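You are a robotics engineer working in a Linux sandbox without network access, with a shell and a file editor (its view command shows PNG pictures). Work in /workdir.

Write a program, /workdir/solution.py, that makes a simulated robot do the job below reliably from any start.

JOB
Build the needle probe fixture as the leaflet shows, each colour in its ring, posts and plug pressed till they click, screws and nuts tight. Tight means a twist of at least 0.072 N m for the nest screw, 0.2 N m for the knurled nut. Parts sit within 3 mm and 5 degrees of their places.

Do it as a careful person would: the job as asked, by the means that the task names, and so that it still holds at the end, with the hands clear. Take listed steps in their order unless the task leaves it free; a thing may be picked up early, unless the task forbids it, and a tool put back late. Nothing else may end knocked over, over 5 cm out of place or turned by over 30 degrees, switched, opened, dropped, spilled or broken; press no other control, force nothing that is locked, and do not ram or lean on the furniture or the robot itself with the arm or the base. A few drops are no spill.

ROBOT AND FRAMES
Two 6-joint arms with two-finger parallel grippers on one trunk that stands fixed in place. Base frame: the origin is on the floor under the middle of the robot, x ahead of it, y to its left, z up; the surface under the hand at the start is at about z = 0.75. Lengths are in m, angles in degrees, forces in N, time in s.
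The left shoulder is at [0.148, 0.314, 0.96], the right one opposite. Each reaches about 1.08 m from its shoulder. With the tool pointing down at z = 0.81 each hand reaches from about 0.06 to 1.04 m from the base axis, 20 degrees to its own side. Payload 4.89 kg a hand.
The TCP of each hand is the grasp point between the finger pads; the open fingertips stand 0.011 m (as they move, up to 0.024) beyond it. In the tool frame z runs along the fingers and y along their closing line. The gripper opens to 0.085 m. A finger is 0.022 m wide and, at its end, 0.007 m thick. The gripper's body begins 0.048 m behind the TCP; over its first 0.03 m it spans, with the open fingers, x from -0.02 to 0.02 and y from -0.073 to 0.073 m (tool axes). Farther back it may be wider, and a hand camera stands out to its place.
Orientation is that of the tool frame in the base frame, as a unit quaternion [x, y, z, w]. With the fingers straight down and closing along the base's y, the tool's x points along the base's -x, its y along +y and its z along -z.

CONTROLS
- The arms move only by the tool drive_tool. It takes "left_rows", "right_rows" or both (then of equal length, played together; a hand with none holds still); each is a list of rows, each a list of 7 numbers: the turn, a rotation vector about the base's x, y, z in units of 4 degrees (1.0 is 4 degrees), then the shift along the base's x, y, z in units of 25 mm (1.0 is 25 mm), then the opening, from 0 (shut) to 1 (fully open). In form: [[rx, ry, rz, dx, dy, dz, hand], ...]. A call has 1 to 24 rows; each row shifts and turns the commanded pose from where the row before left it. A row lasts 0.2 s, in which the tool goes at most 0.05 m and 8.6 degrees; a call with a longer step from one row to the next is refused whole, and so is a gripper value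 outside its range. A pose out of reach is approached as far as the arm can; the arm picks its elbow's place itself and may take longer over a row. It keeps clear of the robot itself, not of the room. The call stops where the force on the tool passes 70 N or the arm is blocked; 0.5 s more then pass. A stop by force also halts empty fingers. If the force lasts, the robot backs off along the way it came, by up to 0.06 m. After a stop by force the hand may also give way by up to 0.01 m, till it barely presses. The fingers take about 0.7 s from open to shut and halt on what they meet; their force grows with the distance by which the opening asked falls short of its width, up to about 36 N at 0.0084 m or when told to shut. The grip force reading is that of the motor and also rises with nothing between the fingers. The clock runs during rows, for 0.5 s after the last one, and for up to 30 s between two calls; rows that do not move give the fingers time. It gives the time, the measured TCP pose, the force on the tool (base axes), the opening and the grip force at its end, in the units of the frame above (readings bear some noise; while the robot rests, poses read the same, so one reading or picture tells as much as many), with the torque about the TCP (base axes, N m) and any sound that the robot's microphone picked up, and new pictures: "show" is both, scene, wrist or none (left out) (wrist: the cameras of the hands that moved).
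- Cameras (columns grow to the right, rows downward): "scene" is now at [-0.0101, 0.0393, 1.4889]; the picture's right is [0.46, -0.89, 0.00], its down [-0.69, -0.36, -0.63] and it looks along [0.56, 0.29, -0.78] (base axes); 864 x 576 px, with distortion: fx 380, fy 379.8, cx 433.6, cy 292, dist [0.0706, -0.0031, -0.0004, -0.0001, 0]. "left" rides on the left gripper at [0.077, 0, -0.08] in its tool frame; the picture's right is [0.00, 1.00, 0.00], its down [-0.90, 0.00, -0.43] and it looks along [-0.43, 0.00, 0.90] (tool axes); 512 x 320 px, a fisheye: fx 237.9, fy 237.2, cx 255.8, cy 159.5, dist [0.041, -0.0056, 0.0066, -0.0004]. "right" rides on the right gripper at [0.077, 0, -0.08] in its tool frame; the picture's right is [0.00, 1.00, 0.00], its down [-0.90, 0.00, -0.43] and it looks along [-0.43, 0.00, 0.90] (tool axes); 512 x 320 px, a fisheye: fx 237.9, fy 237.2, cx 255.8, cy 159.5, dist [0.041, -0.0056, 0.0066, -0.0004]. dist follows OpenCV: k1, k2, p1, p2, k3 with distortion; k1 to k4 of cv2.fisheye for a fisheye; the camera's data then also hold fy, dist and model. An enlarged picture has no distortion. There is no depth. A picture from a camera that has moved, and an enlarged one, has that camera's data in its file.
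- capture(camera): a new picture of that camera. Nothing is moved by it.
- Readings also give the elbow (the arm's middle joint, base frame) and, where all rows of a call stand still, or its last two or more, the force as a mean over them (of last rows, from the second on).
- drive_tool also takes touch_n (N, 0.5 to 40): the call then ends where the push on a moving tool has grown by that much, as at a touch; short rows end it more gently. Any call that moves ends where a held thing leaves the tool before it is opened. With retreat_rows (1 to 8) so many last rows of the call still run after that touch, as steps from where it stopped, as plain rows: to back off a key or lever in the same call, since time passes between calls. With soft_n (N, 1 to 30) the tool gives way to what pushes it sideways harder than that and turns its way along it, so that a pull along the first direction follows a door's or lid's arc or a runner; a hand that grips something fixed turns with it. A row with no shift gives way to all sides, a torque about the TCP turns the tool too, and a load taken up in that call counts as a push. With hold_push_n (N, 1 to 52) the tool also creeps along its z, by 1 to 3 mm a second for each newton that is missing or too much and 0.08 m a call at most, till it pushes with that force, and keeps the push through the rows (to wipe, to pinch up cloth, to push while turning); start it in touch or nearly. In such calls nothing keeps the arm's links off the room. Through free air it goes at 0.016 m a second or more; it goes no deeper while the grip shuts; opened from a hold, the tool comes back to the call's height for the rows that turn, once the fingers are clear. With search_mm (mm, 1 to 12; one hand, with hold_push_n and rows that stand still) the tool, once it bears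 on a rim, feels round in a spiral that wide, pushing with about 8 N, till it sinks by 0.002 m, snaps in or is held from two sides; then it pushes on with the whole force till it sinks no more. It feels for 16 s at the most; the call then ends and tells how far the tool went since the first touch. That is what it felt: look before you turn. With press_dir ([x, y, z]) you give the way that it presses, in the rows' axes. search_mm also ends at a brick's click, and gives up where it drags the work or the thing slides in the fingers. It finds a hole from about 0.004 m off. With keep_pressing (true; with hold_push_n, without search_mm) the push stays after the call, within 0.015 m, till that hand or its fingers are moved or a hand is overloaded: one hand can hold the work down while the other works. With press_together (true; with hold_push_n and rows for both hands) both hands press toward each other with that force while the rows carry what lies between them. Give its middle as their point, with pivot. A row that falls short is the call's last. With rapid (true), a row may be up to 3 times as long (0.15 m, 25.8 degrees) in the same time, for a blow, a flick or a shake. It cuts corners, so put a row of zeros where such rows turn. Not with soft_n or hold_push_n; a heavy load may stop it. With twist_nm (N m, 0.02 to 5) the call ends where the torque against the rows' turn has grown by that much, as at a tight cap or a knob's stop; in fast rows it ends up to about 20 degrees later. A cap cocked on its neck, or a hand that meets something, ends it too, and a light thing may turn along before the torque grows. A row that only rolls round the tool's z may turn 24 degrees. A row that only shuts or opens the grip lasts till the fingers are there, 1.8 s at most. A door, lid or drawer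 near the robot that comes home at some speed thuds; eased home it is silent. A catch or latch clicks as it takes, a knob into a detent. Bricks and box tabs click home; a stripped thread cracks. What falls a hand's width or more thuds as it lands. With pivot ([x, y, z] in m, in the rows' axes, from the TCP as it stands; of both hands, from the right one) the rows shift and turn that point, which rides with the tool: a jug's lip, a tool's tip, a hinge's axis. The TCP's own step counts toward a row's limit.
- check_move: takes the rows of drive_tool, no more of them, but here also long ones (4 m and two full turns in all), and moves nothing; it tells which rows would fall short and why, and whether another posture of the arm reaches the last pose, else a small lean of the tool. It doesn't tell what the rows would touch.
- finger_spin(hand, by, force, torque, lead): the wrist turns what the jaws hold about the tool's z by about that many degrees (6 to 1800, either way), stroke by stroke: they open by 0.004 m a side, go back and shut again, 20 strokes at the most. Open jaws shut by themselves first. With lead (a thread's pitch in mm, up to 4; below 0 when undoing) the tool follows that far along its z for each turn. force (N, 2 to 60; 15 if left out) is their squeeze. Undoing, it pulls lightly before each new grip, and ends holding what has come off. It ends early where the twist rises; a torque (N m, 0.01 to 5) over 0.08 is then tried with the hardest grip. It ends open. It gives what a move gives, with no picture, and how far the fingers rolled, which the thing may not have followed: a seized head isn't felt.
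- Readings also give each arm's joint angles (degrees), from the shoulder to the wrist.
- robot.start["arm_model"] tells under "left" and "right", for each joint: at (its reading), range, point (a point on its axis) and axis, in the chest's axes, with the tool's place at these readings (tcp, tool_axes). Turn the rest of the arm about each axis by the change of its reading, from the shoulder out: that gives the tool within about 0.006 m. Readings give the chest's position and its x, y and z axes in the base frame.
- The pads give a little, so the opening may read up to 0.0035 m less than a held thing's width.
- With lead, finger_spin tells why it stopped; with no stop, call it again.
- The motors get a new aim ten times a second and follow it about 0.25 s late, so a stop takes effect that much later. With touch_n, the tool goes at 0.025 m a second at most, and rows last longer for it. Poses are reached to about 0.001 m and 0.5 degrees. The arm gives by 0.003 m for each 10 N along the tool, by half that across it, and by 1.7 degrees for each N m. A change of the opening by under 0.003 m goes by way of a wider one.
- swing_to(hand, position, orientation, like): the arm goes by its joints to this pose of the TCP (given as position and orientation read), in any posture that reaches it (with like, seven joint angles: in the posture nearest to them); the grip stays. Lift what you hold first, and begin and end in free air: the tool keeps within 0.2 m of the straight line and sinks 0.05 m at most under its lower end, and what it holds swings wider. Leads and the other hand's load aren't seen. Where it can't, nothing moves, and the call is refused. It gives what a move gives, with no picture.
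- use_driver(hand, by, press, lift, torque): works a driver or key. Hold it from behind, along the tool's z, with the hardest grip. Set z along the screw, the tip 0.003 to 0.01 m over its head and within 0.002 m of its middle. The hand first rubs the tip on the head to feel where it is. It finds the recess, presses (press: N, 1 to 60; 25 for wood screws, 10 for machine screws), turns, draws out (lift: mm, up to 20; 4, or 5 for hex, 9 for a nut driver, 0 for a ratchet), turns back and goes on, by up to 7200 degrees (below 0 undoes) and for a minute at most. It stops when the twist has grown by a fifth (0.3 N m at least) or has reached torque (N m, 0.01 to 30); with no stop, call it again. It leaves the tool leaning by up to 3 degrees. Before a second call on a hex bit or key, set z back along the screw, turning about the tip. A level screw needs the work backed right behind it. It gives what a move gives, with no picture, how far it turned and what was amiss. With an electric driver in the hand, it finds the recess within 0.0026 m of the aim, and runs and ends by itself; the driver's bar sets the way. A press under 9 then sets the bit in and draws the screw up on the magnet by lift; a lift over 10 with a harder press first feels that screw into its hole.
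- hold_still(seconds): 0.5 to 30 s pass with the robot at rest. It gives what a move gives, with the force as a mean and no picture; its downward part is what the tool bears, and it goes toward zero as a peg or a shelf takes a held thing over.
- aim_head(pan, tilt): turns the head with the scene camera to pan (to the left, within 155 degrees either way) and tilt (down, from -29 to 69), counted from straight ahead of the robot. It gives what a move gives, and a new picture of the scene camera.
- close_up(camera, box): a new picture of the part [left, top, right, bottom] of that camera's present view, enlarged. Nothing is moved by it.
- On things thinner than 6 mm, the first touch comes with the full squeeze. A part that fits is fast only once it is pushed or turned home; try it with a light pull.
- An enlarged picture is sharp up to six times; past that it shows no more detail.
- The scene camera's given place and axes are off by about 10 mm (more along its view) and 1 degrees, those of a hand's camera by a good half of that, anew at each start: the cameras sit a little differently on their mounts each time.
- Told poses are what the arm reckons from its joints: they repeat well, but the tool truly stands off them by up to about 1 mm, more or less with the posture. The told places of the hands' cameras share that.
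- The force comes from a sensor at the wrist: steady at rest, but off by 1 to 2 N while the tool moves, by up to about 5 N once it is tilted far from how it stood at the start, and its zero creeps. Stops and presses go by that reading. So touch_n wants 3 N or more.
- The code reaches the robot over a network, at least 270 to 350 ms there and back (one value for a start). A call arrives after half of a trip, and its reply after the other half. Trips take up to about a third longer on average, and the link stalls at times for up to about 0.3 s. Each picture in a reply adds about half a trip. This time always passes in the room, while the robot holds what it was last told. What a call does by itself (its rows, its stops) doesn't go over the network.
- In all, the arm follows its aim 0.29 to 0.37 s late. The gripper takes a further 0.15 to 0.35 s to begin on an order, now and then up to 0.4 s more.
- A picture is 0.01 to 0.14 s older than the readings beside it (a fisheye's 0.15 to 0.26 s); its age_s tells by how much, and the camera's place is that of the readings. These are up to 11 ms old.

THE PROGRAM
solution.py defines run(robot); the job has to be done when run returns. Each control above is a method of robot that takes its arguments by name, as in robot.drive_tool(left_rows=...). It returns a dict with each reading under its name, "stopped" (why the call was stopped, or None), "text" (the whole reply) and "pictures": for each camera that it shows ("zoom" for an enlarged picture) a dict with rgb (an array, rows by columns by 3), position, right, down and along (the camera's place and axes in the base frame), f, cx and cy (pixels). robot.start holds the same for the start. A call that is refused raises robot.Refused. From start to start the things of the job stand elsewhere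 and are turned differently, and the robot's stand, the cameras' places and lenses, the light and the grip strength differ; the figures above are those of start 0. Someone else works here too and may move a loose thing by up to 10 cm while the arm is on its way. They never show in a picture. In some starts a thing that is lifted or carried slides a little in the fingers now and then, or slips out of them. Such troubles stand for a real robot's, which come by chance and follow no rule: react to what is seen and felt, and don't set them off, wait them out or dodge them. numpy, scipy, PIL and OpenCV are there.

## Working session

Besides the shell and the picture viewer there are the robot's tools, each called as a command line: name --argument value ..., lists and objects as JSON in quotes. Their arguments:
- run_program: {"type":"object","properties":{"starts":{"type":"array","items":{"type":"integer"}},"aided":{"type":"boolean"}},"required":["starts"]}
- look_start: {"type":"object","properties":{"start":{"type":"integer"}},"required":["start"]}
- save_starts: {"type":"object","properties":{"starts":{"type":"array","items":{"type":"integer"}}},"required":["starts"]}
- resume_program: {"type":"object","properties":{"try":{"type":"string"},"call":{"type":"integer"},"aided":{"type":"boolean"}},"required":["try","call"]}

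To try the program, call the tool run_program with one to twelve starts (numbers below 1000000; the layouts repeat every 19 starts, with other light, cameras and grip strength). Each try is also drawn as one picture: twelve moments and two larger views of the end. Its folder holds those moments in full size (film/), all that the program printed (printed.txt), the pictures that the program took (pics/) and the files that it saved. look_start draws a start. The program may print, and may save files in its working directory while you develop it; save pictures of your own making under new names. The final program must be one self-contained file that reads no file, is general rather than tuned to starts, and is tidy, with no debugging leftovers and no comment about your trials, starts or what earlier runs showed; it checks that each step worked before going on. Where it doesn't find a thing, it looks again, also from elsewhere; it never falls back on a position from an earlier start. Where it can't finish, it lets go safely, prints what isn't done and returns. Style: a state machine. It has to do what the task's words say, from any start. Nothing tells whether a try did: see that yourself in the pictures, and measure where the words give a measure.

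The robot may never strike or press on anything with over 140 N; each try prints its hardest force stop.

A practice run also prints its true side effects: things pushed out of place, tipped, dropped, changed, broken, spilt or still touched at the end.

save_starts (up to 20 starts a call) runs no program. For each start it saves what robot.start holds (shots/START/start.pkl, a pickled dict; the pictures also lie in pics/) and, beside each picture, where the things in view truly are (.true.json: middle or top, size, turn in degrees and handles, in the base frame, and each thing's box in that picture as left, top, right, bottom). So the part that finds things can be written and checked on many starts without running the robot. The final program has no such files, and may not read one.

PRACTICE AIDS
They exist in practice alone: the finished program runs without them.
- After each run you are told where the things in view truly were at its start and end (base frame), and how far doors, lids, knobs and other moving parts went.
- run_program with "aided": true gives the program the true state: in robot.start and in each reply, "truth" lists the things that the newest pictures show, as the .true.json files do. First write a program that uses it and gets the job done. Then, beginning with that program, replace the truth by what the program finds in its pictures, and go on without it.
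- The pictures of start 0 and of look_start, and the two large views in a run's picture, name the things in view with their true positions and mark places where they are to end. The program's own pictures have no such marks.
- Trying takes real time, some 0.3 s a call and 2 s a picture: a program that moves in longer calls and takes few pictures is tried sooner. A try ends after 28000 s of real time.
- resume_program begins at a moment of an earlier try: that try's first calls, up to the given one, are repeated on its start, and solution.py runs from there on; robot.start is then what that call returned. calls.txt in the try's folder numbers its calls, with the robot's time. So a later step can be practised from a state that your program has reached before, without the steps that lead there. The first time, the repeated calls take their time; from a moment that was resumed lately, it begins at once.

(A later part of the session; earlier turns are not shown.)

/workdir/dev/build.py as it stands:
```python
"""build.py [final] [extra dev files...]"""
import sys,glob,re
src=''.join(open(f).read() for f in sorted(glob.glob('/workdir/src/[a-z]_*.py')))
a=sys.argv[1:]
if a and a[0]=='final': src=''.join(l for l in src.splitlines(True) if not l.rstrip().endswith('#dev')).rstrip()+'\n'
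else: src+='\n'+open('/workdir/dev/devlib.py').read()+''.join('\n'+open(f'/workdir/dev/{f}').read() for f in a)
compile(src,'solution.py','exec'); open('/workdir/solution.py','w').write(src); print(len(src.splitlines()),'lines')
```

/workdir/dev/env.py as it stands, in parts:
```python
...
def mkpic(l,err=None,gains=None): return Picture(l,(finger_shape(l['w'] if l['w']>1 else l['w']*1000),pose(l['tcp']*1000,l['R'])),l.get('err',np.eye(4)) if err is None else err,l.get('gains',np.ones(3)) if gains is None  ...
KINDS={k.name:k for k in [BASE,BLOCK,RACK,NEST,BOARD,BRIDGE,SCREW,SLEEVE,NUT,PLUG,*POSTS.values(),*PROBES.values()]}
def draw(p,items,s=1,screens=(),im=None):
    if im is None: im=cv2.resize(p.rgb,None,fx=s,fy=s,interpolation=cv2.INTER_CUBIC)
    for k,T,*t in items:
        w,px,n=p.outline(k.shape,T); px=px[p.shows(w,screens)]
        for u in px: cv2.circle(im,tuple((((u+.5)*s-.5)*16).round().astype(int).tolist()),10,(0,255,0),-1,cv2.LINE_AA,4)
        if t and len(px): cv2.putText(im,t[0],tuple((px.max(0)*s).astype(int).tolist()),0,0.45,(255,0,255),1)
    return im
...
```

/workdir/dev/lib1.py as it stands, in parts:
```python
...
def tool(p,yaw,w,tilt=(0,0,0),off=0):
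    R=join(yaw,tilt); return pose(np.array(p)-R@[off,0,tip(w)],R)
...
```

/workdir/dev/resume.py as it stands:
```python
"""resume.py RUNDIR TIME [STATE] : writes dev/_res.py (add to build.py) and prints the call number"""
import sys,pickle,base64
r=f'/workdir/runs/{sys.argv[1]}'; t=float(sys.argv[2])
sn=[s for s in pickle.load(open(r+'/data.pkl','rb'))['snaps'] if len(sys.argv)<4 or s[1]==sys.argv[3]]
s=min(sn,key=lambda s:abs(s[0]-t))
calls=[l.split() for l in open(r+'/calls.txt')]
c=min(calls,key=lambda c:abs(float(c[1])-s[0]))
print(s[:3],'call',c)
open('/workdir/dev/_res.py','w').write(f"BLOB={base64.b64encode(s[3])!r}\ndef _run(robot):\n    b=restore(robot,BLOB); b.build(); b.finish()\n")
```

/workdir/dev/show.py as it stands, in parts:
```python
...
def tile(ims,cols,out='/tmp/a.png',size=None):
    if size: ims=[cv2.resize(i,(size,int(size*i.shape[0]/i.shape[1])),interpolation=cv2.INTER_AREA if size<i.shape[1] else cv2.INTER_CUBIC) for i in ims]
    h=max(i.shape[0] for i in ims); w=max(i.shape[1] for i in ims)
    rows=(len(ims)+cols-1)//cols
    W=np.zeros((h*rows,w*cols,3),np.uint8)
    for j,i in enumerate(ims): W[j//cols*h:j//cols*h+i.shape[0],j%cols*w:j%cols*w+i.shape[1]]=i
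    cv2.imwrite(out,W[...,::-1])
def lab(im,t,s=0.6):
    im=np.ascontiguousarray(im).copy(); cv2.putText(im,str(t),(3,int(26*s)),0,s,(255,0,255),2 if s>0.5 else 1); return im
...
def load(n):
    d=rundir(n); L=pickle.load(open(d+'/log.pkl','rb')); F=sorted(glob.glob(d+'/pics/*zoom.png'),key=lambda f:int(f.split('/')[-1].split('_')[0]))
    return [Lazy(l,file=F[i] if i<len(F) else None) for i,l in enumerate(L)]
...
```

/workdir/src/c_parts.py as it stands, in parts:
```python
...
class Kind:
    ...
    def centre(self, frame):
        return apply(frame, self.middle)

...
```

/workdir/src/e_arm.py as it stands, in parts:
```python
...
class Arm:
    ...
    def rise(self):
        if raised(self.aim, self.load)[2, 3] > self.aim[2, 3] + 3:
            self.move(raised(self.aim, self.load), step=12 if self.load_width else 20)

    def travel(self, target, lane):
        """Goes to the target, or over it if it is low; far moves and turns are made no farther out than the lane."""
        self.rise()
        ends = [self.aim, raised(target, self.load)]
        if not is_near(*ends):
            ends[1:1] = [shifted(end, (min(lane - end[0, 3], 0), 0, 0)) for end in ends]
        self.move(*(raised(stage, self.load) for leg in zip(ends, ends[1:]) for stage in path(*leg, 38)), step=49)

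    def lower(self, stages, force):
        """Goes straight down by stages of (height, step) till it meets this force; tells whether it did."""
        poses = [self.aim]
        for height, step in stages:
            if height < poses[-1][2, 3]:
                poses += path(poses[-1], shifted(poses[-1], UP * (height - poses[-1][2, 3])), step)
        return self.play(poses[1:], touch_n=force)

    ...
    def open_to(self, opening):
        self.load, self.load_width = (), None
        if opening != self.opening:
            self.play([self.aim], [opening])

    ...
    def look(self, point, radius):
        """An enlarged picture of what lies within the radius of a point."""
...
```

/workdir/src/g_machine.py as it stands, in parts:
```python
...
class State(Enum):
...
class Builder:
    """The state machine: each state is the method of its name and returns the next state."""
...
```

run_program --starts '[201,225,243,275]' --aided true

```text
start 201: the program ran to its end; ended at 1879 s after 646 calls; force stops 0; side effects: none; picture: runs/023_start201/film.png
truly, at the start (base frame, m): board nest middle [0.601, 0.551, 0.756], turned -67.0 degrees; target board middle [0.53, 0.758, 0.769], turned 157.0 degrees; probe bridge middle [0.846, 0.63, 0.756], turned 152.0 degrees; red needle probe middle [0.641, 0.14, 0.783], turned -99.0 degrees; yellow needle probe middle [0.594, 0.111, 0.783], turned -99.0 degrees; green needle probe middle [0.629, 0.069, 0.783], turned -99.0 degrees; white needle probe middle [0.605, 0.183, 0.783], turned -99.0 degrees; black needle probe middle [0.588, 0.076, 0.783], turned -99.0 degrees; green needle probe middle [0.647, 0.176, 0.783], turned -99.0 degrees; red needle probe middle [0.599, 0.147, 0.783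], turned -99.0 degrees; yellow needle probe middle [0.635, 0.105, 0.783], turned -99.0 degrees; spacer sleeve middle [0.496, 0.509, 0.765], turned 26.0 degrees; spacer sleeve middle [0.801, 0.447, 0.765], turned -68.0 degrees; knurled nut middle [0.532, 0.042, 0.757], turned 115.0 degrees; knurled nut middle [0.622, -0.012, 0.757], turned -41.0 degrees; red binding post middle [0.565, 0.282, 0.765], turned 87.0 degrees
truly, at the end (base frame, m): board nest middle [0.68, 0.349, 0.769], turned -90.0 degrees; target board middle [0.502, 0.822, 0.758], turned 101.0 degrees; probe bridge middle [0.68, 0.349, 0.799], turned -90.0 degrees; red needle probe middle [0.663, 0.388, 0.8], turned -16.0 degrees; yellow needle probe middle [0.664, 0.362, 0.8], turned -124.0 degrees; green needle probe middle [0.696, 0.362, 0.8], turned -60.0 degrees; white needle probe middle [0.664, 0.31, 0.8], turned -151.0 degrees; black needle probe middle [0.695, 0.388, 0.8], turned 136.0 degrees; green needle probe middle [0.664, 0.336, 0.8], turned -59.0 degrees; red needle probe middle [0.696, 0.336, 0.8], turned 150.0 degrees; yellow needle probe middle [0.696, 0.311, 0.8], turned 180.0 degrees; spacer sleeve middle [0.68, 0.434, 0.778], turned 26.0 degrees; spacer sleeve middle [0.68, 0.265, 0.778], turned -70.0 degrees; knurled nut middle [0.68, 0.264, 0.819], turned 121.0 degrees; knurled nut middle [0.68, 0.434, 0.819], turned -45.0 degrees; red binding post middle [0.565, 0.282, 0.765], turned 87.0 degrees
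06.6]
1437   check yellow probe 0.04 [ 0.2  0.6  6.2  0.4 -0.2 -0. ]
1441   check yellow probe 0.03 [ 0.2 -0.1  4.8 -0.  -0.1  0. ]
1446   check yellow probe 0.04 [ 0.  -0.  -0.8  0.   0.   0. ]
1455   check yellow probe 0.04 [-0.  -0.  -1.8 -0.1 -0.  -0. ]
1455 check failed yellow probe
1514 found yellow probe 1 [644.  270.3 769.5] 90.16
1647 found yellow probe 1 [476.7 300.3 756.6] 89.26
1762   in hand white probe 0.71 [ 0.2  0.8  2.8  0.1  0.3 -0. ]
1800 PLACE plug Dropped('mine') [628.5 299.9 876.6]
1803   check plug 0.00 [ 0.6 -0.   3.8  0.  -1.3 -0. ]
1806   check plug 0.00 [ 0.2  0.4  0.4  0.1 -0.4 -0.1]
1811   check plug 0.00 [ 0.3 -0.  -1.9 -0.  -1.1  0. ]
1820   check plug 0.00 [ 0.1 -0.  -2.   0.  -1.8  0.7]
1820 check failed plug
1878 found plug 1 [532.1 384.6 765.2] 0.00
1878 ~~~~~~^^^
  File "solution.py", line 1448, in build
    DEV.tag = f"{state.name} {self.step.kind.name}"; DEV.say(state.name, self.number, self.step.kind.name); DEV.snap(self, state)  #dev
                                                                                                            ~~~~~~~~^^^^^^^^^^^^^
  File "solution.py", line 1971, in _cap
    if time.time()-DEV.t0>CAP: raise SystemExit('time cap')
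                               ^^^^^^^^^^^^^^^^^^^^^^^^^^^^
SystemExit: time cap

sim 1878 real 2014 cpu 569

start 225: the program ran to its end; ended at 1978 s after 602 calls; force stops 0; side effects: none; picture: runs/023_start225/film.png
truly, at the start (base frame, m): board nest middle [0.52, 0.274, 0.756], turned 115.0 degrees; target board middle [0.473, 0.672, 0.764], turned -176.0 degrees; probe bridge middle [0.504, 0.525, 0.756], turned 6.0 degrees; red needle probe middle [0.651, 0.158, 0.783], turned -90.0 degrees; yellow needle probe middle [0.609, 0.122, 0.783], turned -90.0 degrees; green needle probe middle [0.651, 0.086, 0.783], turned -90.0 degrees; white needle probe middle [0.609, 0.194, 0.783], turned -90.0 degrees; black needle probe middle [0.609, 0.086, 0.783], turned -90.0 degrees; green needle probe middle [0.651, 0.194, 0.783], turned -90.0 degrees; red needle probe middle [0.609, 0.158, 0.783], turned -90.0 degrees; yellow needle probe middle [0.651, 0.122, 0.783], turned -90.0 degrees; spacer sleeve middle [0.795, 0.531, 0.765], turned -87.0 degrees; spacer sleeve middle [0.82, 0.406, 0.765], turned 56.0 degrees; nest screw middle [0.621, -0.032, 0.758], turned 66.0 degrees; knurled nut middle [0.89, 0.027, 0.757], turned 84.0 degrees; knurled nut middle [0.51, 0.13, 0.757], turned 130.0 degrees
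truly, at the end (base frame, m): board nest middle [0.68, 0.35, 0.769], turned 90.0 degrees; target board middle [0.68, 0.35, 0.779], turned -90.0 degrees; probe bridge middle [0.68, 0.349, 0.799], turned -90.0 degrees; red needle probe middle [0.675, 0.188, 0.756], turned 178.0 degrees; yellow needle probe middle [0.609, 0.122, 0.783], turned -90.0 degrees; green needle probe middle [0.696, 0.362, 0.8], turned 30.0 degrees; white needle probe middle [0.609, 0.194, 0.783], turned -90.0 degrees; black needle probe middle [0.696, 0.388, 0.8], turned -46.0 degrees; green needle probe middle [0.651, 0.194, 0.783], turned -90.0 degrees; red needle probe middle [0.696, 0.336, 0.8], turned 30.0 degrees; yellow needle probe middle [0.695, 0.31, 0.8], turned -15.0 degrees; spacer sleeve middle [0.679, 0.265, 0.778], turned -108.0 degrees; spacer sleeve middle [0.68, 0.435, 0.778], turned 55.0 degrees; nest screw middle [0.68, 0.294, 0.77], turned -27.0 degrees; knurled nut middle [0.68, 0.435, 0.819], turned 90.0 degrees; knurled nut middle [0.679, 0.265, 0.819], turned -150.0 degrees
6 907.2]
834 found black probe 0 [609.   86.6 798.5] 0.00
928 PLACE red probe Dropped('mine') [690.5 313.9 906.5]
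932   check red probe 0.04 [ 0.1  0.  -1.5  0.2  0.  -0. ]
937   check red probe 0.05 [ 0.3  0.1  4.7  0.1 -0.3  0. ]
942   check red probe 0.04 [-0.   0.  -1.7  0.1 -0.  -0. ]
951   check red probe 0.04 [-0.  -0.  -1.2 -0.1 -0.1  0. ]
951 check failed red probe
1112 found red probe 2 [675.  172.3 756.3] 89.54
1112 no plan red probe [676.9 214.8 756. ] 89.54
1186 found red probe 1 [674.8 172.3 756.4] 90.65
1186 no plan red probe [676.7 214.7 756.8] 90.65
1262 found red probe 1 [675.1 172.3 756.3] 89.58
1262 no plan red probe [676.8 214.7 756. ] 89.58
1362 found red probe 2 [675.  172.3 756.4] 90.72
1362 no plan red probe [676.9 214.7 756.9] 90.72
1978 GAVE UP 13 red probe
1978 ~~~~~~^^^
  File "solution.py", line 1448, in build
    DEV.tag = f"{state.name} {self.step.kind.name}"; DEV.say(state.name, self.number, self.step.kind.name); DEV.snap(self, state)  #dev
                                                                                                            ~~~~~~~~^^^^^^^^^^^^^
  File "solution.py", line 1971, in _cap
    if time.time()-DEV.t0>CAP: raise SystemExit('time cap')
                               ^^^^^^^^^^^^^^^^^^^^^^^^^^^^
SystemExit: time cap

sim 1978 real 2163 cpu 703

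start 243: the program ran to its end; ended at 1682 s after 539 calls; force stops 0; side effects: none; picture: runs/023_start243/film.png
truly, at the start (base frame, m): board nest middle [0.588, 0.573, 0.756], turned -105.0 degrees; target board middle [0.658, 0.796, 0.758], turned 57.0 degrees; probe bridge middle [0.455, 0.579, 0.756], turned -99.0 degrees; red needle probe middle [0.669, 0.165, 0.783], turned -91.0 degrees; yellow needle probe middle [0.626, 0.13, 0.783], turned -91.0 degrees; green needle probe middle [0.667, 0.093, 0.783], turned -91.0 degrees; white needle probe middle [0.628, 0.202, 0.783], turned -91.0 degrees; black needle probe middle [0.625, 0.094, 0.783], turned -91.0 degrees; green needle probe middle [0.67, 0.201, 0.783], turned -91.0 degrees; red needle probe middle [0.627, 0.166, 0.783], turned -91.0 degrees; yellow needle probe middle [0.668, 0.129, 0.783], turned -91.0 degrees; spacer sleeve middle [0.485, 0.351, 0.765], turned 58.0 degrees; spacer sleeve middle [0.823, 0.497, 0.765], turned -17.0 degrees; nest screw middle [0.466, 0.083, 0.758], turned 27.0 degrees; knurled nut middle [0.747, -0.048, 0.757], turned -83.0 degrees; knurled nut middle [0.477, -0.083, 0.757], turned -159.0 degrees
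truly, at the end (base frame, m): board nest middle [0.68, 0.349, 0.769], turned -90.0 degrees; target board middle [0.68, 0.349, 0.779], turned -90.0 degrees; probe bridge middle [0.68, 0.35, 0.799], turned -90.0 degrees; red needle probe middle [0.669, 0.165, 0.783], turned -91.0 degrees; yellow needle probe middle [0.626, 0.13, 0.783], turned -91.0 degrees; green needle probe middle [0.667, 0.093, 0.783], turned -91.0 degrees; white needle probe middle [0.628, 0.202, 0.783], turned -91.0 degrees; black needle probe middle [0.523, 0.269, 0.756], turned 0.0 degrees; green needle probe middle [0.67, 0.201, 0.783], turned -91.0 degrees; red needle probe middle [0.627, 0.166, 0.783], turned -91.0 degrees; yellow needle probe middle [0.668, 0.129, 0.783], turned -91.0 degrees; spacer sleeve middle [0.679, 0.435, 0.778], turned 57.0 degrees; spacer sleeve middle [0.68, 0.264, 0.778], turned 60.0 degrees; nest screw middle [0.596, 0.214, 0.758], turned -23.0 degrees; knurled nut middle [0.679, 0.435, 0.819], turned -91.0 degrees; knurled nut middle [0.68, 0.265, 0.819], turned -44.0 degrees
und sleeve 10 [369.5 119.6 759.3] 90.62
1118 PLACE nut Dropped('mine') [679.  264.2 869.6]
1121   check nut 0.00 [ 0.   0.4  0.2  0.   0.  -0. ]
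1124   check nut 0.00 [-0.   0.3 -2.1 -0.1 -0.   0. ]
1130   check nut 0.00 [-0.1 -0.  -1.4  0.  -0.   0. ]
1138   check nut 0.00 [ 0.  -0.   1.3  0.1  0.   0. ]
1138 check failed nut
1178 found nut 1 [571.5 133.3 754.9] 179.41
1206 grasp failed nut 1.41 19.30
1262 found nut 1 [576.5 138.4 755.1] 179.16
1291   seen 0.25 [-0.7 -1.   0.  -0.  -0.  -0.3]
1344 found nut 1 [576.7 138.4 755. ] 179.09
1428   seat nut 8.25
1430   seat nut 8.25
1461 PLACE black probe Dropped('mine') [669.6 281.8 906.9]
1524 found black probe 1 [647.3 155.6 794.7] 89.37
1557   seen 0.37 [ 0.4 -0.4  0.  -0.   0.   0.2]
1653 found black probe 1 [522.5 284.8 756.5] 89.95
1682 ~~~~~~^^^
  File "solution.py", line 1448, in build
    DEV.tag = f"{state.name} {self.step.kind.name}"; DEV.say(state.name, self.number, self.step.kind.name); DEV.snap(self, state)  #dev
                                                                                                            ~~~~~~~~^^^^^^^^^^^^^
  File "solution.py", line 1971, in _cap
    if time.time()-DEV.t0>CAP: raise SystemExit('time cap')
                               ^^^^^^^^^^^^^^^^^^^^^^^^^^^^
SystemExit: time cap

sim 1682 real 2011 cpu 736

start 275: the program ran to its end; ended at 1738 s after 585 calls; force stops 0; side effects: none; picture: runs/023_start275/film.png
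truly, at the start (base frame, m): board nest middle [0.579, 0.605, 0.756], turned 36.0 degrees; target board middle [0.528, 0.688, 0.758], turned 153.0 degrees; probe bridge middle [0.822, 0.585, 0.763], turned 98.0 degrees; red needle probe middle [0.72, 0.165, 0.783], turned -90.0 degrees; yellow needle probe middle [0.678, 0.129, 0.783], turned -90.0 degrees; green needle probe middle [0.719, 0.093, 0.783], turned -90.0 degrees; white needle probe middle [0.678, 0.201, 0.783], turned -90.0 degrees; black needle probe middle [0.677, 0.093, 0.783], turned -90.0 degrees; green needle probe middle [0.72, 0.201, 0.783], turned -90.0 degrees; red needle probe middle [0.678, 0.165, 0.783], turned -90.0 degrees; yellow needle probe middle [0.72, 0.129, 0.783], turned -90.0 degrees; spacer sleeve middle [0.861, 0.437, 0.765], turned 31.0 degrees; spacer sleeve middle [0.594, 0.432, 0.765], turned 148.0 degrees; knurled nut middle [0.566, 0.122, 0.757], turned -75.0 degrees; knurled nut middle [0.852, 0.012, 0.757], turned -160.0 degrees; red binding post middle [0.66, 0.004, 0.765], turned -133.0 degrees
truly, at the end (base frame, m): board nest middle [0.73, 0.35, 0.769], turned 90.0 degrees; target board middle [0.73, 0.35, 0.779], turned -90.0 degrees; probe bridge middle [0.73, 0.35, 0.799], turned -90.0 degrees; red needle probe middle [0.714, 0.389, 0.8], turned 46.0 degrees; yellow needle probe middle [0.714, 0.363, 0.8], turned 76.0 degrees; green needle probe middle [0.747, 0.363, 0.8], turned -60.0 degrees; white needle probe middle [0.678, 0.201, 0.783], turned -90.0 degrees; black needle probe middle [0.747, 0.389, 0.8], turned 96.0 degrees; green needle probe middle [0.72, 0.201, 0.783], turned -90.0 degrees; red needle probe middle [0.747, 0.337, 0.8], turned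 -61.0 degrees; yellow needle probe middle [0.746, 0.311, 0.8], turned -15.0 degrees; spacer sleeve middle [0.73, 0.434, 0.778], turned 31.0 degrees; spacer sleeve middle [0.73, 0.265, 0.778], turned 133.0 degrees; knurled nut middle [0.73, 0.265, 0.819], turned -91.0 degrees; knurled nut middle [0.73, 0.435, 0.819], turned -116.0 degrees; red binding post middle [0.66, 0.004, 0.765], turned -133.0 degrees
robe 0.03 [-0.1  0.5  3.1  0.5 -0.  -0. ]
1151   check red probe 0.03 [ 0.4  0.8  3.1  0.4 -0.4 -0. ]
1156   check red probe 0.02 [-0.  -0.  -3.2  0.1 -0.  -0. ]
1164   check red probe 0.04 [-0.  -0.  -0.2 -0.  -0.  -0. ]
1164 check failed red probe
1282 found red probe 1 [733.5 203.6 794.8] 89.74
1402 found red probe 1 [572.  284.1 756.5] 90.24
1472 PLACE yellow probe Dropped('mine') [713.6 362.  907.4]
1476   check yellow probe 0.04 [ 0.1  0.6  4.7  0.5 -0.1 -0. ]
1480   check yellow probe 0.02 [ 0.4  0.7  2.9  0.4 -0.4 -0. ]
1486   check yellow probe 0.04 [ 0.   0.2  3.2  0.2 -0.  -0. ]
1494   check yellow probe 0.03 [-0.  -0.  -0.2 -0.  -0.  -0. ]
1494 check failed yellow probe
1556 found yellow probe 1 [694.  348.5 769.3] 89.81
1680 found yellow probe 1 [571.8 362.3 756.5] 89.77
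1737 ~~~~~~^^^
  File "solution.py", line 1448, in build
    DEV.tag = f"{state.name} {self.step.kind.name}"; DEV.say(state.name, self.number, self.step.kind.name); DEV.snap(self, state)  #dev
                                                                                                            ~~~~~~~~^^^^^^^^^^^^^
  File "solution.py", line 1971, in _cap
    if time.time()-DEV.t0>CAP: raise SystemExit('time cap')
                               ^^^^^^^^^^^^^^^^^^^^^^^^^^^^
SystemExit: time cap

sim 1737 real 2001 cpu 656
```

```bash
cd /workdir/dev; sed -i "s/print('\\\\n'.join(s.notes)\[-1300:\]); /open('notes.txt','w').write('\\\\n'.join(s.notes)+'\\\\n'); /" devlib.py; grep -n "notes.txt" devlib.py | cut -c1-80
cat > story.sh <<'E'
for d in "$@"; do echo "== $d"; grep -E "^[0-9]+ (PLACE .*Dropped|[A-Z_]+ .*(Blocked|Refused|Dropped)|found|no plan|grasp failed|GAVE|cannot|put back|LAY_DOWN|  gone|  felt|  seen 0\.[0-2]|  in hand [a-z ]+ 0\.[0-2]|  fitted .*False|  press False)" /workdir/runs/$d/trace.txt | sed -E 's/([0-9])\.[0-9]*([] ])/\1\2/g; s/ +/ /g; s/PLACE //; s/Dropped\(.mine.\)/DROP/' | cut -c1-70 | tr '\n' ';'; echo; done
E
sh story.sh 023_start{201,225,243,275}
```

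```text
31:        open('notes.txt','w').write('\n'.join(s.notes)+'\n'); print(f'sim {s.
== 023_start201
128 nest DROP [680 334 866 ];188 found nest 1 [632 472 768] 8.38;294 screw DROP [705 314 878];333 grasp failed board 0 0.00;460 GAVE UP 3 board;527 sleeve DROP [725 333 880];592 found sleeve 1 [801 447 765] 0.00;741 nut DROP [648 215 869];789 found nut 1 [549 66 759] 0.00;849 black probe DROP [696 389 907];933 found black probe 1 [668 318 811] 89.74;1058 red probe DROP [692 323 907];1215 found red probe 1 [625 236 756] 89.76;1280 LAY_DOWN 13 red probe;1286 LAY_DOWN red probe Dropped() [466 290 848];1349 found red probe 1 [494 273 756] 89.24;1433 yellow probe DROP [664 363 906];1514 found yellow probe 1 [644 270 769] 90.16;1575 LAY_DOWN 14 yellow probe;1647 found yellow probe 1 [476 300 756] 89.26;1800 plug DROP [628 299 876];1878 found plug 1 [532 384 765] 0.00;
== 023_start225
196 screw DROP [646 109 878];235 found screw 1 [621 -30 761] 0.00;306 board DROP [568 528 873];348 found board 1 [471 670 753] 4.60;447 sleeve DROP [737 399 881];514 found sleeve 1 [795 533 765] 0.00;663 nut DROP [679 265 869 ];737 found nut 1 [629 229 759] 0.00;818 black probe DROP [657 251 907];834 found black probe 0 [609 86 798] 0.00;928 red probe DROP [690 313 906];1112 found red probe 2 [675 172 756] 89.54;1112 no plan red probe [676 214 756 ] 89.54;1186 found red probe 1 [674 172 756] 90.65;1186 no plan red probe [676 214 756] 90.65;1262 found red probe 1 [675 172 756] 89.58;1262 no plan red probe [676 214 756 ] 89.58;1362 found red probe 2 [675 172 756] 90.72;1362 no plan red probe [676 214 756] 90.72;1978 GAVE UP 13 red probe;
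== 023_start243
110 grasp failed nest 2 52.40;153 found nest 1 [565 500 758] 0.17;185 nest DROP [663 370 866];245 found nest 1 [561 501 758] 0.40;350 screw DROP [679 293 878];448 sleeve DROP [679 264 881];530 found sleeve 1 [762 365 759] 91.01;604 sleeve Dropped() [602 304 880];964 found sleeve 10 [369 119 759] 90.62;1118 nut DROP [679 264 869];1178 found nut 1 [571 133 754] 179.41;1206 grasp failed nut 1 19.30;1262 found nut 1 [576 138 755] 179.16;1291 seen 0 [-0 -1 0 -0 -0 -0];1344 found nut 1 [576 138 755 ] 179.09;1461 black probe DROP [669 281 906];1524 found black probe 1 [647 155 794] 89.37;1580 LAY_DOWN 9 black probe;1653 found black probe 1 [522 284 756] 89.95;
== 023_start275
117 nest DROP [670 451 866];160 found nest 1 [579 604 758] 0.26;264 screw DROP [730 292 879];369 sleeve DROP [713 284 880];450 found sleeve 1 [615 405 765] 0.00;597 nut DROP [730 263 869];660 found nut 1 [641 186 759] 0.00;715 black probe DROP [734 334 907];777 found black probe 1 [709 243 773] 120.64;830 GRASP black probe Dropped() [710 230 842];895 found black probe 1 [692 236 756] 89.94;960 LAY_DOWN 9 black probe;1035 found black probe 1 [566 315 756] 90.52;1143 red probe DROP [746 336 906];1282 found red probe 1 [733 203 794] 89.74;1335 LAY_DOWN 13 red probe;1402 found red probe 1 [572 284 756] 90.24;1472 yellow probe DROP [713 362 907];1556 found yellow probe 1 [694 348 769] 89.81;1616 LAY_DOWN 14 yellow probe;1680 found yellow probe 1 [571 362 756] 89.77;
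```

```bash
cd /workdir/dev; cat > tr.sh <<'E'
awk -v a=$2 -v b=$3 '$1>=a && $1<=b' /workdir/runs/$1/trace.txt | sed -E 's/ +/ /g; s/ M\[[^]]*\]//; s/; cmd now.*//; s/stopped in row/row/' | grep -vE "${4:-zzz}" | cut -c1-${5:-150}
E
sh tr.sh 023_start201 303 462 ' \. .*w8[45]|pic'; python3 show.py 23_201 "range(33,39)" 6 220
```

```text
303 check screw 0.34 [-0.1 0.1 -3.7 -0.1 -0.2 0. ]
303 base 0.78 [ 0. -0.1 0. 0. 0. -0. ]
309 check screw 0.18 [ 0.4 -0. 0. 0. 0. 0. ]
309 base 0.77 [-0. 0.4 0. 0. 0. 0.1]
317 check screw 0.46 [ 0.2 0.2 -3.5 -0.2 0.1 0. ]
317 TURN_SCREW 2 screw
317 CHOOSE 2 screw
317 APPROACH 3 board
317 plan 3.24 aside False tool [525.3 760.1 790.3] -23.02 [ -5.6 -13.7 0. ] goal 90.14 [ 0. -0. 0.]
322 seen 0.79 [-0.1 0.5 -1.2 -0.4 -0.2 -0.2]
322 GRASP 3 board
327 . [525.3 761.1 868.5] y-23 l15 w29.1 g0.0 F[-0.2, -0.6, -0.4] 
332 . [524.9 761.6 789.9] y-23 l15 w29.1 g0.0 F[-0.4, -0.7, -0.3] 
333 . [524.9 761.6 789.9] y-23 l15 w0.0 g31.2 F[-0.5, -0.8, -0.2] 
333 grasp failed board 0.63 0.00
335 . [524.9 761.6 789.9] y-23 l15 w28.8 g0.0 F[-0.6, -0.7, 0.1] 
337 . [524.7 761.1 869.1] y-23 l15 w28.8 g0.1 F[-0.1, -0.2, -0.2] 
337 CHOOSE 3 board
337 SEARCH 3 board
351 cand board []
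382 cand board []
420 cand board []
460 cand board []
460 GAVE UP 3 board
460 CHOOSE 3 board
460 APPROACH 4 sleeve
460 plan 0.82 aside False tool [497. 509.7 789. ] -0.00 [ 0. -0. 0.] goal 0.14 [ 0. -0. 0.]
```

View /tmp/a.png

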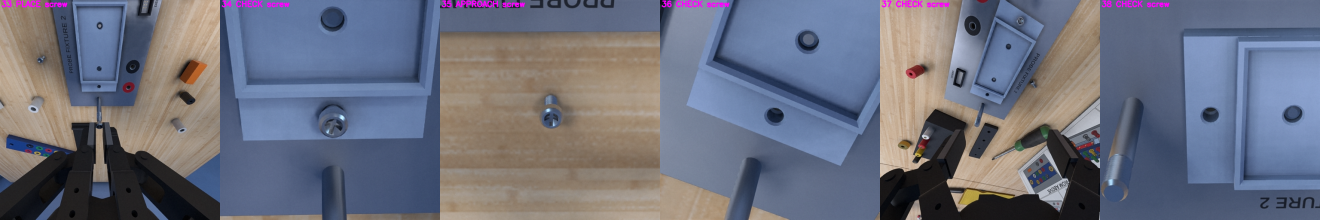

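```bash
cd /workdir/dev; grep -h "check screw" ../runs/02[0-3]*/trace.txt ../runs/019*/trace.txt | sed -E 's/\[ ?/ /' | awk '{printf $4"/"$7" "}'; echo; grep "pic.*board" ../runs/023_start201/trace.txt | head -5;  python3 show.py 23_201 "range(41,46)" 5 280
```

```text
0.69/3. 0.68/3.7 0.62/3.1 0.64/3.5 0.70/3.3 0.70/3.5 0.72/3.5 0.68/3. 0.12/4. 0.13/-0.8 0.11/5.3 0.12/6. 0.67/3.5 0.71/3.6 0.69/3.3 0.70/3.5 0.68/3.2 0.38/-3.6 0.34/-3.7 0.18/0. 0.46/-3.5 0.69/3.4 0.72/3.7 0.63/3.4 0.44/-3.1 0.70/3.3 0.12/3.9 0.30/-3.2 0.40/-3. 
322    pic 43 APPROACH board
339    pic 44 SEARCH board
344    pic 45 SEARCH board
351    pic 46 SEARCH board
358    pic 47 SEARCH board
```

View /tmp/a.png

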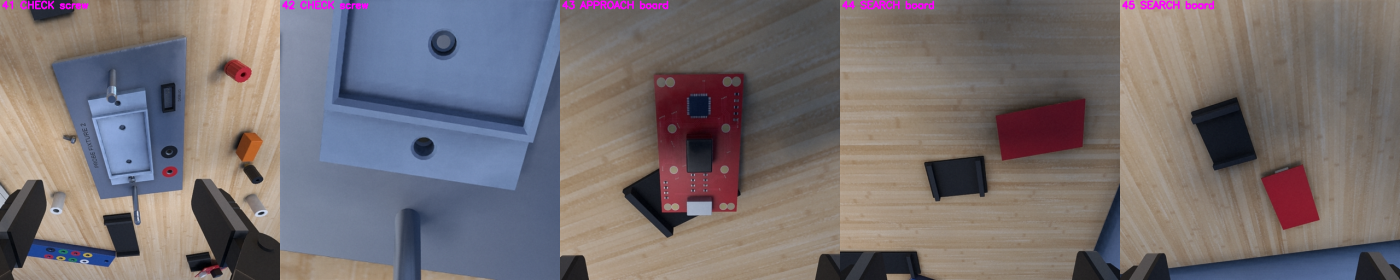

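```bash
cd /workdir/dev; awk '$2>=321 && $2<=336' ../runs/023_start201/calls.txt | cut -c1-110; python3 resume.py 023_start201 322 GRASP; cat > x0.py <<'E'
def _g(b):
    arm,plan=b.arm,b.plan; c=b.thing.centre()
    arm.travel(plan.tool,b.lane); arm.look(c,110); arm.open_to(plan.opening); arm.look(c,110)
    for h in (55,30,15,0):
        arm.lower([(plan.tool[2,3]+h,10)],5); arm.look(c,110)
    arm.rise(); return State.END
Builder.grasp=_g
E
python3 build.py x0.py _res.py
```

```text
122 322.4 s drive_tool
123 322.8 s close_up
124 325.1 s drive_tool
125 327.1 s drive_tool
126 331.8 s drive_tool
127 333.4 s drive_tool
128 335.3 s drive_tool
(322.4, 'GRASP', 3) call ['122', '322.4', 's', 'drive_tool']
1951 lines
```

resume_program --try "023_start201" --call 123 --aided true

```text
start 201: the program ran to its end; ended at 343 s after 14 calls; force stops 0; side effects: none; picture: runs/024_start201/film.png
truly, at the start (base frame, m): board nest middle [0.601, 0.551, 0.756], turned -67.0 degrees; target board middle [0.53, 0.758, 0.769], turned 157.0 degrees; probe bridge middle [0.846, 0.63, 0.756], turned 152.0 degrees; red needle probe middle [0.641, 0.14, 0.783], turned -99.0 degrees; yellow needle probe middle [0.594, 0.111, 0.783], turned -99.0 degrees; green needle probe middle [0.629, 0.069, 0.783], turned -99.0 degrees; white needle probe middle [0.605, 0.183, 0.783], turned -99.0 degrees; black needle probe middle [0.588, 0.076, 0.783], turned -99.0 degrees; green needle probe middle [0.647, 0.176, 0.783], turned -99.0 degrees; red needle probe middle [0.599, 0.147, 0.783], turned -99.0 degrees; yellow needle probe middle [0.635, 0.105, 0.783], turned -99.0 degrees; spacer sleeve middle [0.496, 0.509, 0.765], turned 26.0 degrees; spacer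 sleeve middle [0.801, 0.447, 0.765], turned -68.0 degrees; knurled nut middle [0.532, 0.042, 0.757], turned 115.0 degrees; knurled nut middle [0.622, -0.012, 0.757], turned -41.0 degrees; red binding post middle [0.565, 0.282, 0.765], turned 87.0 degrees
truly, at the end (base frame, m): board nest middle [0.68, 0.35, 0.769], turned -90.0 degrees; target board middle [0.504, 0.818, 0.758], turned 94.0 degrees; probe bridge middle [0.846, 0.63, 0.756], turned 152.0 degrees; red needle probe middle [0.641, 0.14, 0.783], turned -99.0 degrees; yellow needle probe middle [0.594, 0.111, 0.783], turned -99.0 degrees; green needle probe middle [0.629, 0.069, 0.783], turned -99.0 degrees; white needle probe middle [0.605, 0.183, 0.783], turned -99.0 degrees; black needle probe middle [0.588, 0.076, 0.783], turned -99.0 degrees; green needle probe middle [0.647, 0.176, 0.783], turned -99.0 degrees; red needle probe middle [0.599, 0.147, 0.783], turned -99.0 degrees; yellow needle probe middle [0.635, 0.105, 0.783], turned -99.0 degrees; spacer sleeve middle [0.496, 0.509, 0.765], turned 26.0 degrees; spacer sleeve middle [0.801, 0.447, 0.765], turned -68.0 degrees; knurled nut middle [0.532, 0.042, 0.757], turned 115.0 degrees; knurled nut middle [0.622, -0.012, 0.757], turned -41.0 degrees; red binding post middle [0.565, 0.282, 0.765], turned 87.0 degrees
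Not done: board, sleeve, sleeve, bridge, nut, nut, black probe, green probe, red probe, yellow probe, red probe, yellow probe, green probe, white probe, plug, black post, red post
sim 343 real 237 cpu 1
```

```bash
cd /workdir/dev; python3 show.py 24_201 all 6 230
```

```text
(no output)
```

View /tmp/a.png

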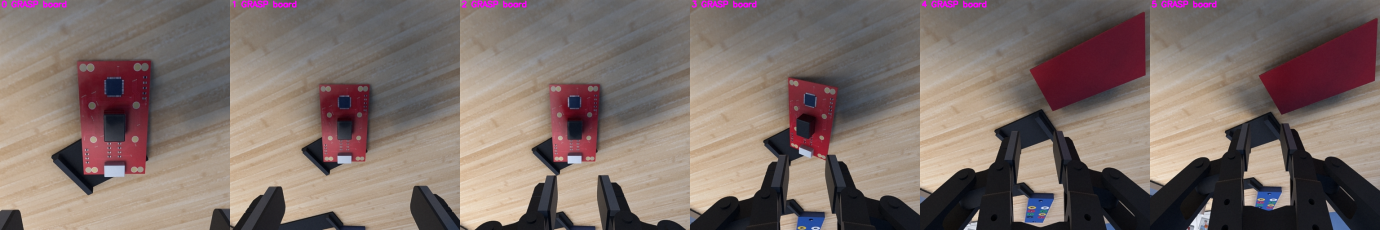

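```bash
cd /workdir/dev; sh tr.sh 023_start243 530 606 'pic|cand' 130; echo; sh tr.sh 023_start243 1179 1210 'pic|cand' 130;  sh tr.sh 023_start243 1345 1450 'pic|cand| \. ' 130; cat > p5.py <<'E'
from env import *
ims=[]
for r,t in eval(sys.argv[1]):
    L=load(r); l=min(L,key=lambda l:abs(l['t']-t)); p=mkpic(l)
    ims.append(lab(draw(p,[(KINDS[l['kind']],l['pose'])]) if l.get('kind') in KINDS else p.rgb,f"{r} {l['t']:.0f} {l['tag']}"))
tile(ims,int(sys.argv[2]),size=int(sys.argv[3]))
E
python3 p5.py "[('23_225',1080),('23_243',575),('23_243',1197),('23_243',1291),('23_243',1420),('23_275',818)]" 6 250
```

```text
530 . [764. 371.1 883.6] y-80 l12 w85.1 g0.1 F[-0.4, -1.1, -0.7] 
530 found sleeve 1 [762.9 365.7 759.7] 91.01
530 CHOOSE 5 sleeve
530 APPROACH 5 sleeve
530 plan 25.71 aside True tool [758. 363.6 776.3] 23.60 [ 0.4 -0.9 0. ] goal 90.00 [ 0. 0. -0.]
548 . [757.8 363.5 867.5] y23 l1 w85.1 g0.0 F[-0.5, -0.3, -0.6] 
548 seen 0.63 [-0.2 -0.3 0. -0. 0. -0.2]
548 GRASP 5 sleeve
551 . [758. 363.6 866.1] y23 l1 w85.1 g0.0 F[-0.7, -0.5, -0.4] 
553 . [758. 363.5 866.2] y23 l1 w32.0 g0.1 F[-0.5, -0.7, -0.6] 
558 . [758. 363.7 776.8] y23 l1 w32.0 g0.1 F[0.1, -0.9, -0.2] 
559 . [758. 363.7 776.8] y23 l1 w17.3 g36.6 F[-0.3, -0.8, -0.4] 
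562 . [757.6 363.5 868.4] y23 l1 w17.3 g36.4 F[-0.4, -0.8, -0.3] 
562 PLACE 5 sleeve
565 . [524.5 374.9 867.1] y90 l0 w17.3 g37.2 F[-0.4, -0.9, -0.3] 
565 held 0.72 [0.5 0.1 0.2 0.5] 0.75 [-0. 0.1 0.8 0.3] 0.76 [-0.4 0.1 1.1 0.1]
565 in hand sleeve 0.72 [ 0.5 0.1 0.2 -0. 0.5 -0.1]
567 . [523.9 375.6 867.2] y90 l1 w17.3 g37.1 F[-0.2, -0.8, -0.3] 
574 . [523.7 375.4 777. ] y90 l1 w17.3 g36.4 F[-0.5, -0.7, 0.5] row 21 : TOUCH
574 seat sleeve 1.19
575 . [523.7 375.4 777. ] y90 l1 w23.2 g0.0 F[-0.5, -0.8, 0.2] 
577 . [524.4 375.8 866.8] y90 l1 w23.2 g0.1 F[-0.3, -0.6, -0.6] 
577 CHOOSE 5 sleeve
577 APPROACH 5 sleeve
577 plan 19.65 aside False tool [524. 361.9 774.7] -90.00 [54. -0. 0.] goal 15.12 [ 9.4 -34.8 0. ]
584 . [524.5 364.3 871.3] y-53 l43 w85.1 g0.0 F[1.1, 2.4, -0.8] 
587 . [524.4 360.8 864.9] y-90 l54 w85.1 g0.1 F[2.0, 3.0, -0.7] 
587 seen 0.65 [-0.5 -0.5 0. 0. 0. -0.2]
587 GRASP 5 sleeve
589 . [522.9 361.4 864.9] y-90 l54 w85.1 g0.0 F[2.2, 2.9, -0.5] 
591 . [523. 361.3 864.9] y-90 l54 w31.7 g0.1 F[2.1, 2.8, -0.8] 
596 . [523.2 362. 775.2] y-90 l54 w31.7 g0.1 F[1.9, 3.1, -0.7] 
598 . [523.2 362. 775.2] y-90 l54 w17.3 g36.7 F[1.8, 3.0, -0.7] 
600 . [522.6 361.7 867.3] y-90 l54 w17.3 g36.7 F[2.0, 2.7, -1.4] 
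600 PLACE 5 sleeve
604 . [602.9 304.7 880.7] y-31 l35 w0.0 g29.8 F[1.8, 1.1, -0.9] row 14 : the held thing left the tool; cmd is now the measured one
604 PLACE sleeve Dropped() [602.9 304.7 880.7]
604 RECOVER 5 sleeve
606 . [602.8 304.7 880.7] y-31 l35 w5.9 g0.0 F[1.8, 1.3, -0.8] 
606 CHOOSE 5 sleeve
606 SEARCH 5 sleeve

1194 . [561.4 121.7 865.6] y-135 l53 w85.1 g0.0 F[3.1, 2.5, -1.3] 
1194 seen 0.67 [-1. -0.9 0. 0. -0. -0. ]
1194 GRASP 8 nut
1198 . [560.5 122.8 864.4] y-135 l54 w85.1 g0.0 F[3.2, 2.3, -1.1] 
1200 . [559.8 122.2 864.6] y-135 l54 w38.3 g0.1 F[3.6, 2.2, -1.2] 
1205 . [560.3 122.3 775.5] y-135 l54 w38.3 g0.1 F[3.4, 2.3, -1.1] 
1206 . [560. 121.8 776.4] y-135 l54 w19.3 g3.9 F[3.1, 1.6, 1.4] 
1206 grasp failed nut 1.41 19.30
1208 . [560.7 122.4 775.5] y-135 l53 w38.3 g0.1 F[3.5, 2.1, -1.0] 
1210 . [560.2 122.3 866. ] y-135 l53 w38.3 g0.0 F[3.4, 2.2, -1.5] 
1210 CHOOSE 8 nut
1210 SEARCH 8 nut
1362 seen 0.69 [-0.5 0.7 0. -0. 0. 0.3]
1362 GRASP 8 nut
1379 PLACE 8 nut
1383 held 0.60 [ 0.1 0.1 -0. -0.1] 0.61 [0.1 0.1 0.1 0.2] 0.62 [-0.8 0.1 1.4 -0.5]
1383 in hand nut 0.60 [ 0.1 0.1 -0. 0. -0.1 0. ]
1392 seat nut 0.35
1396 CHOOSE 8 nut
1396 APPROACH 8 nut
1396 plan 19.16 aside False tool [524. 282.4 776.6] 90.00 [-54. 0. 0.] goal 0.35 [ 0.2 -36. 0. ]
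1401 seen 0.63 [-1.6 1.9 0. 0. 0. -0.5]
1401 GRASP 8 nut
1417 PLACE 8 nut
1422 held 0.64 [ 1. -0.5 -0.6 0.3] 0.63 [ 0.3 -0.5 0.3 0.2] 0.67 [ 9. 0.1 2.4 22.9]
1422 in hand nut 0.64 [ 1. -0.5 -0.6 0. 0.3 -0. ]
1422 base 0.73 [-0.1 -0.4 0. 0. 0. 0.3]
1428 seat nut 8.25
1430 seat nut 8.25
1431 held 0.69 [ 0.6 -0.2 -0.4 0.3] 0.68 [ 0.2 -0.2 0.2 0.2] 0.68 [ 0.5 -0.3 -0.2 0.3]
1431 in hand nut 0.69 [ 0.6 -0.2 -0.4 0. 0.3 -0. ]
1431 base 0.74 [-0.1 0.2 0. 0. 0. -0. ]
1437 seat nut 1.09
1440 CHECK 8 nut
1442 check nut 0.56 [-0.1 -0.1 7.8 -0. 0.1 -0. ]
1442 TURN_NUT 8 nut
1442 CHOOSE 8 nut
1442 APPROACH 9 black probe
1442 plan 1.16 aside False tool [626.5 92.6 821.4] 43.60 [ 0. -0. 0.] goal 0.65 [ 0. -0. 0.]
1447 seen 0.42 [-0.9 1.7 0. 0. 0. 0. ]
1447 GRASP 9 black probe
```

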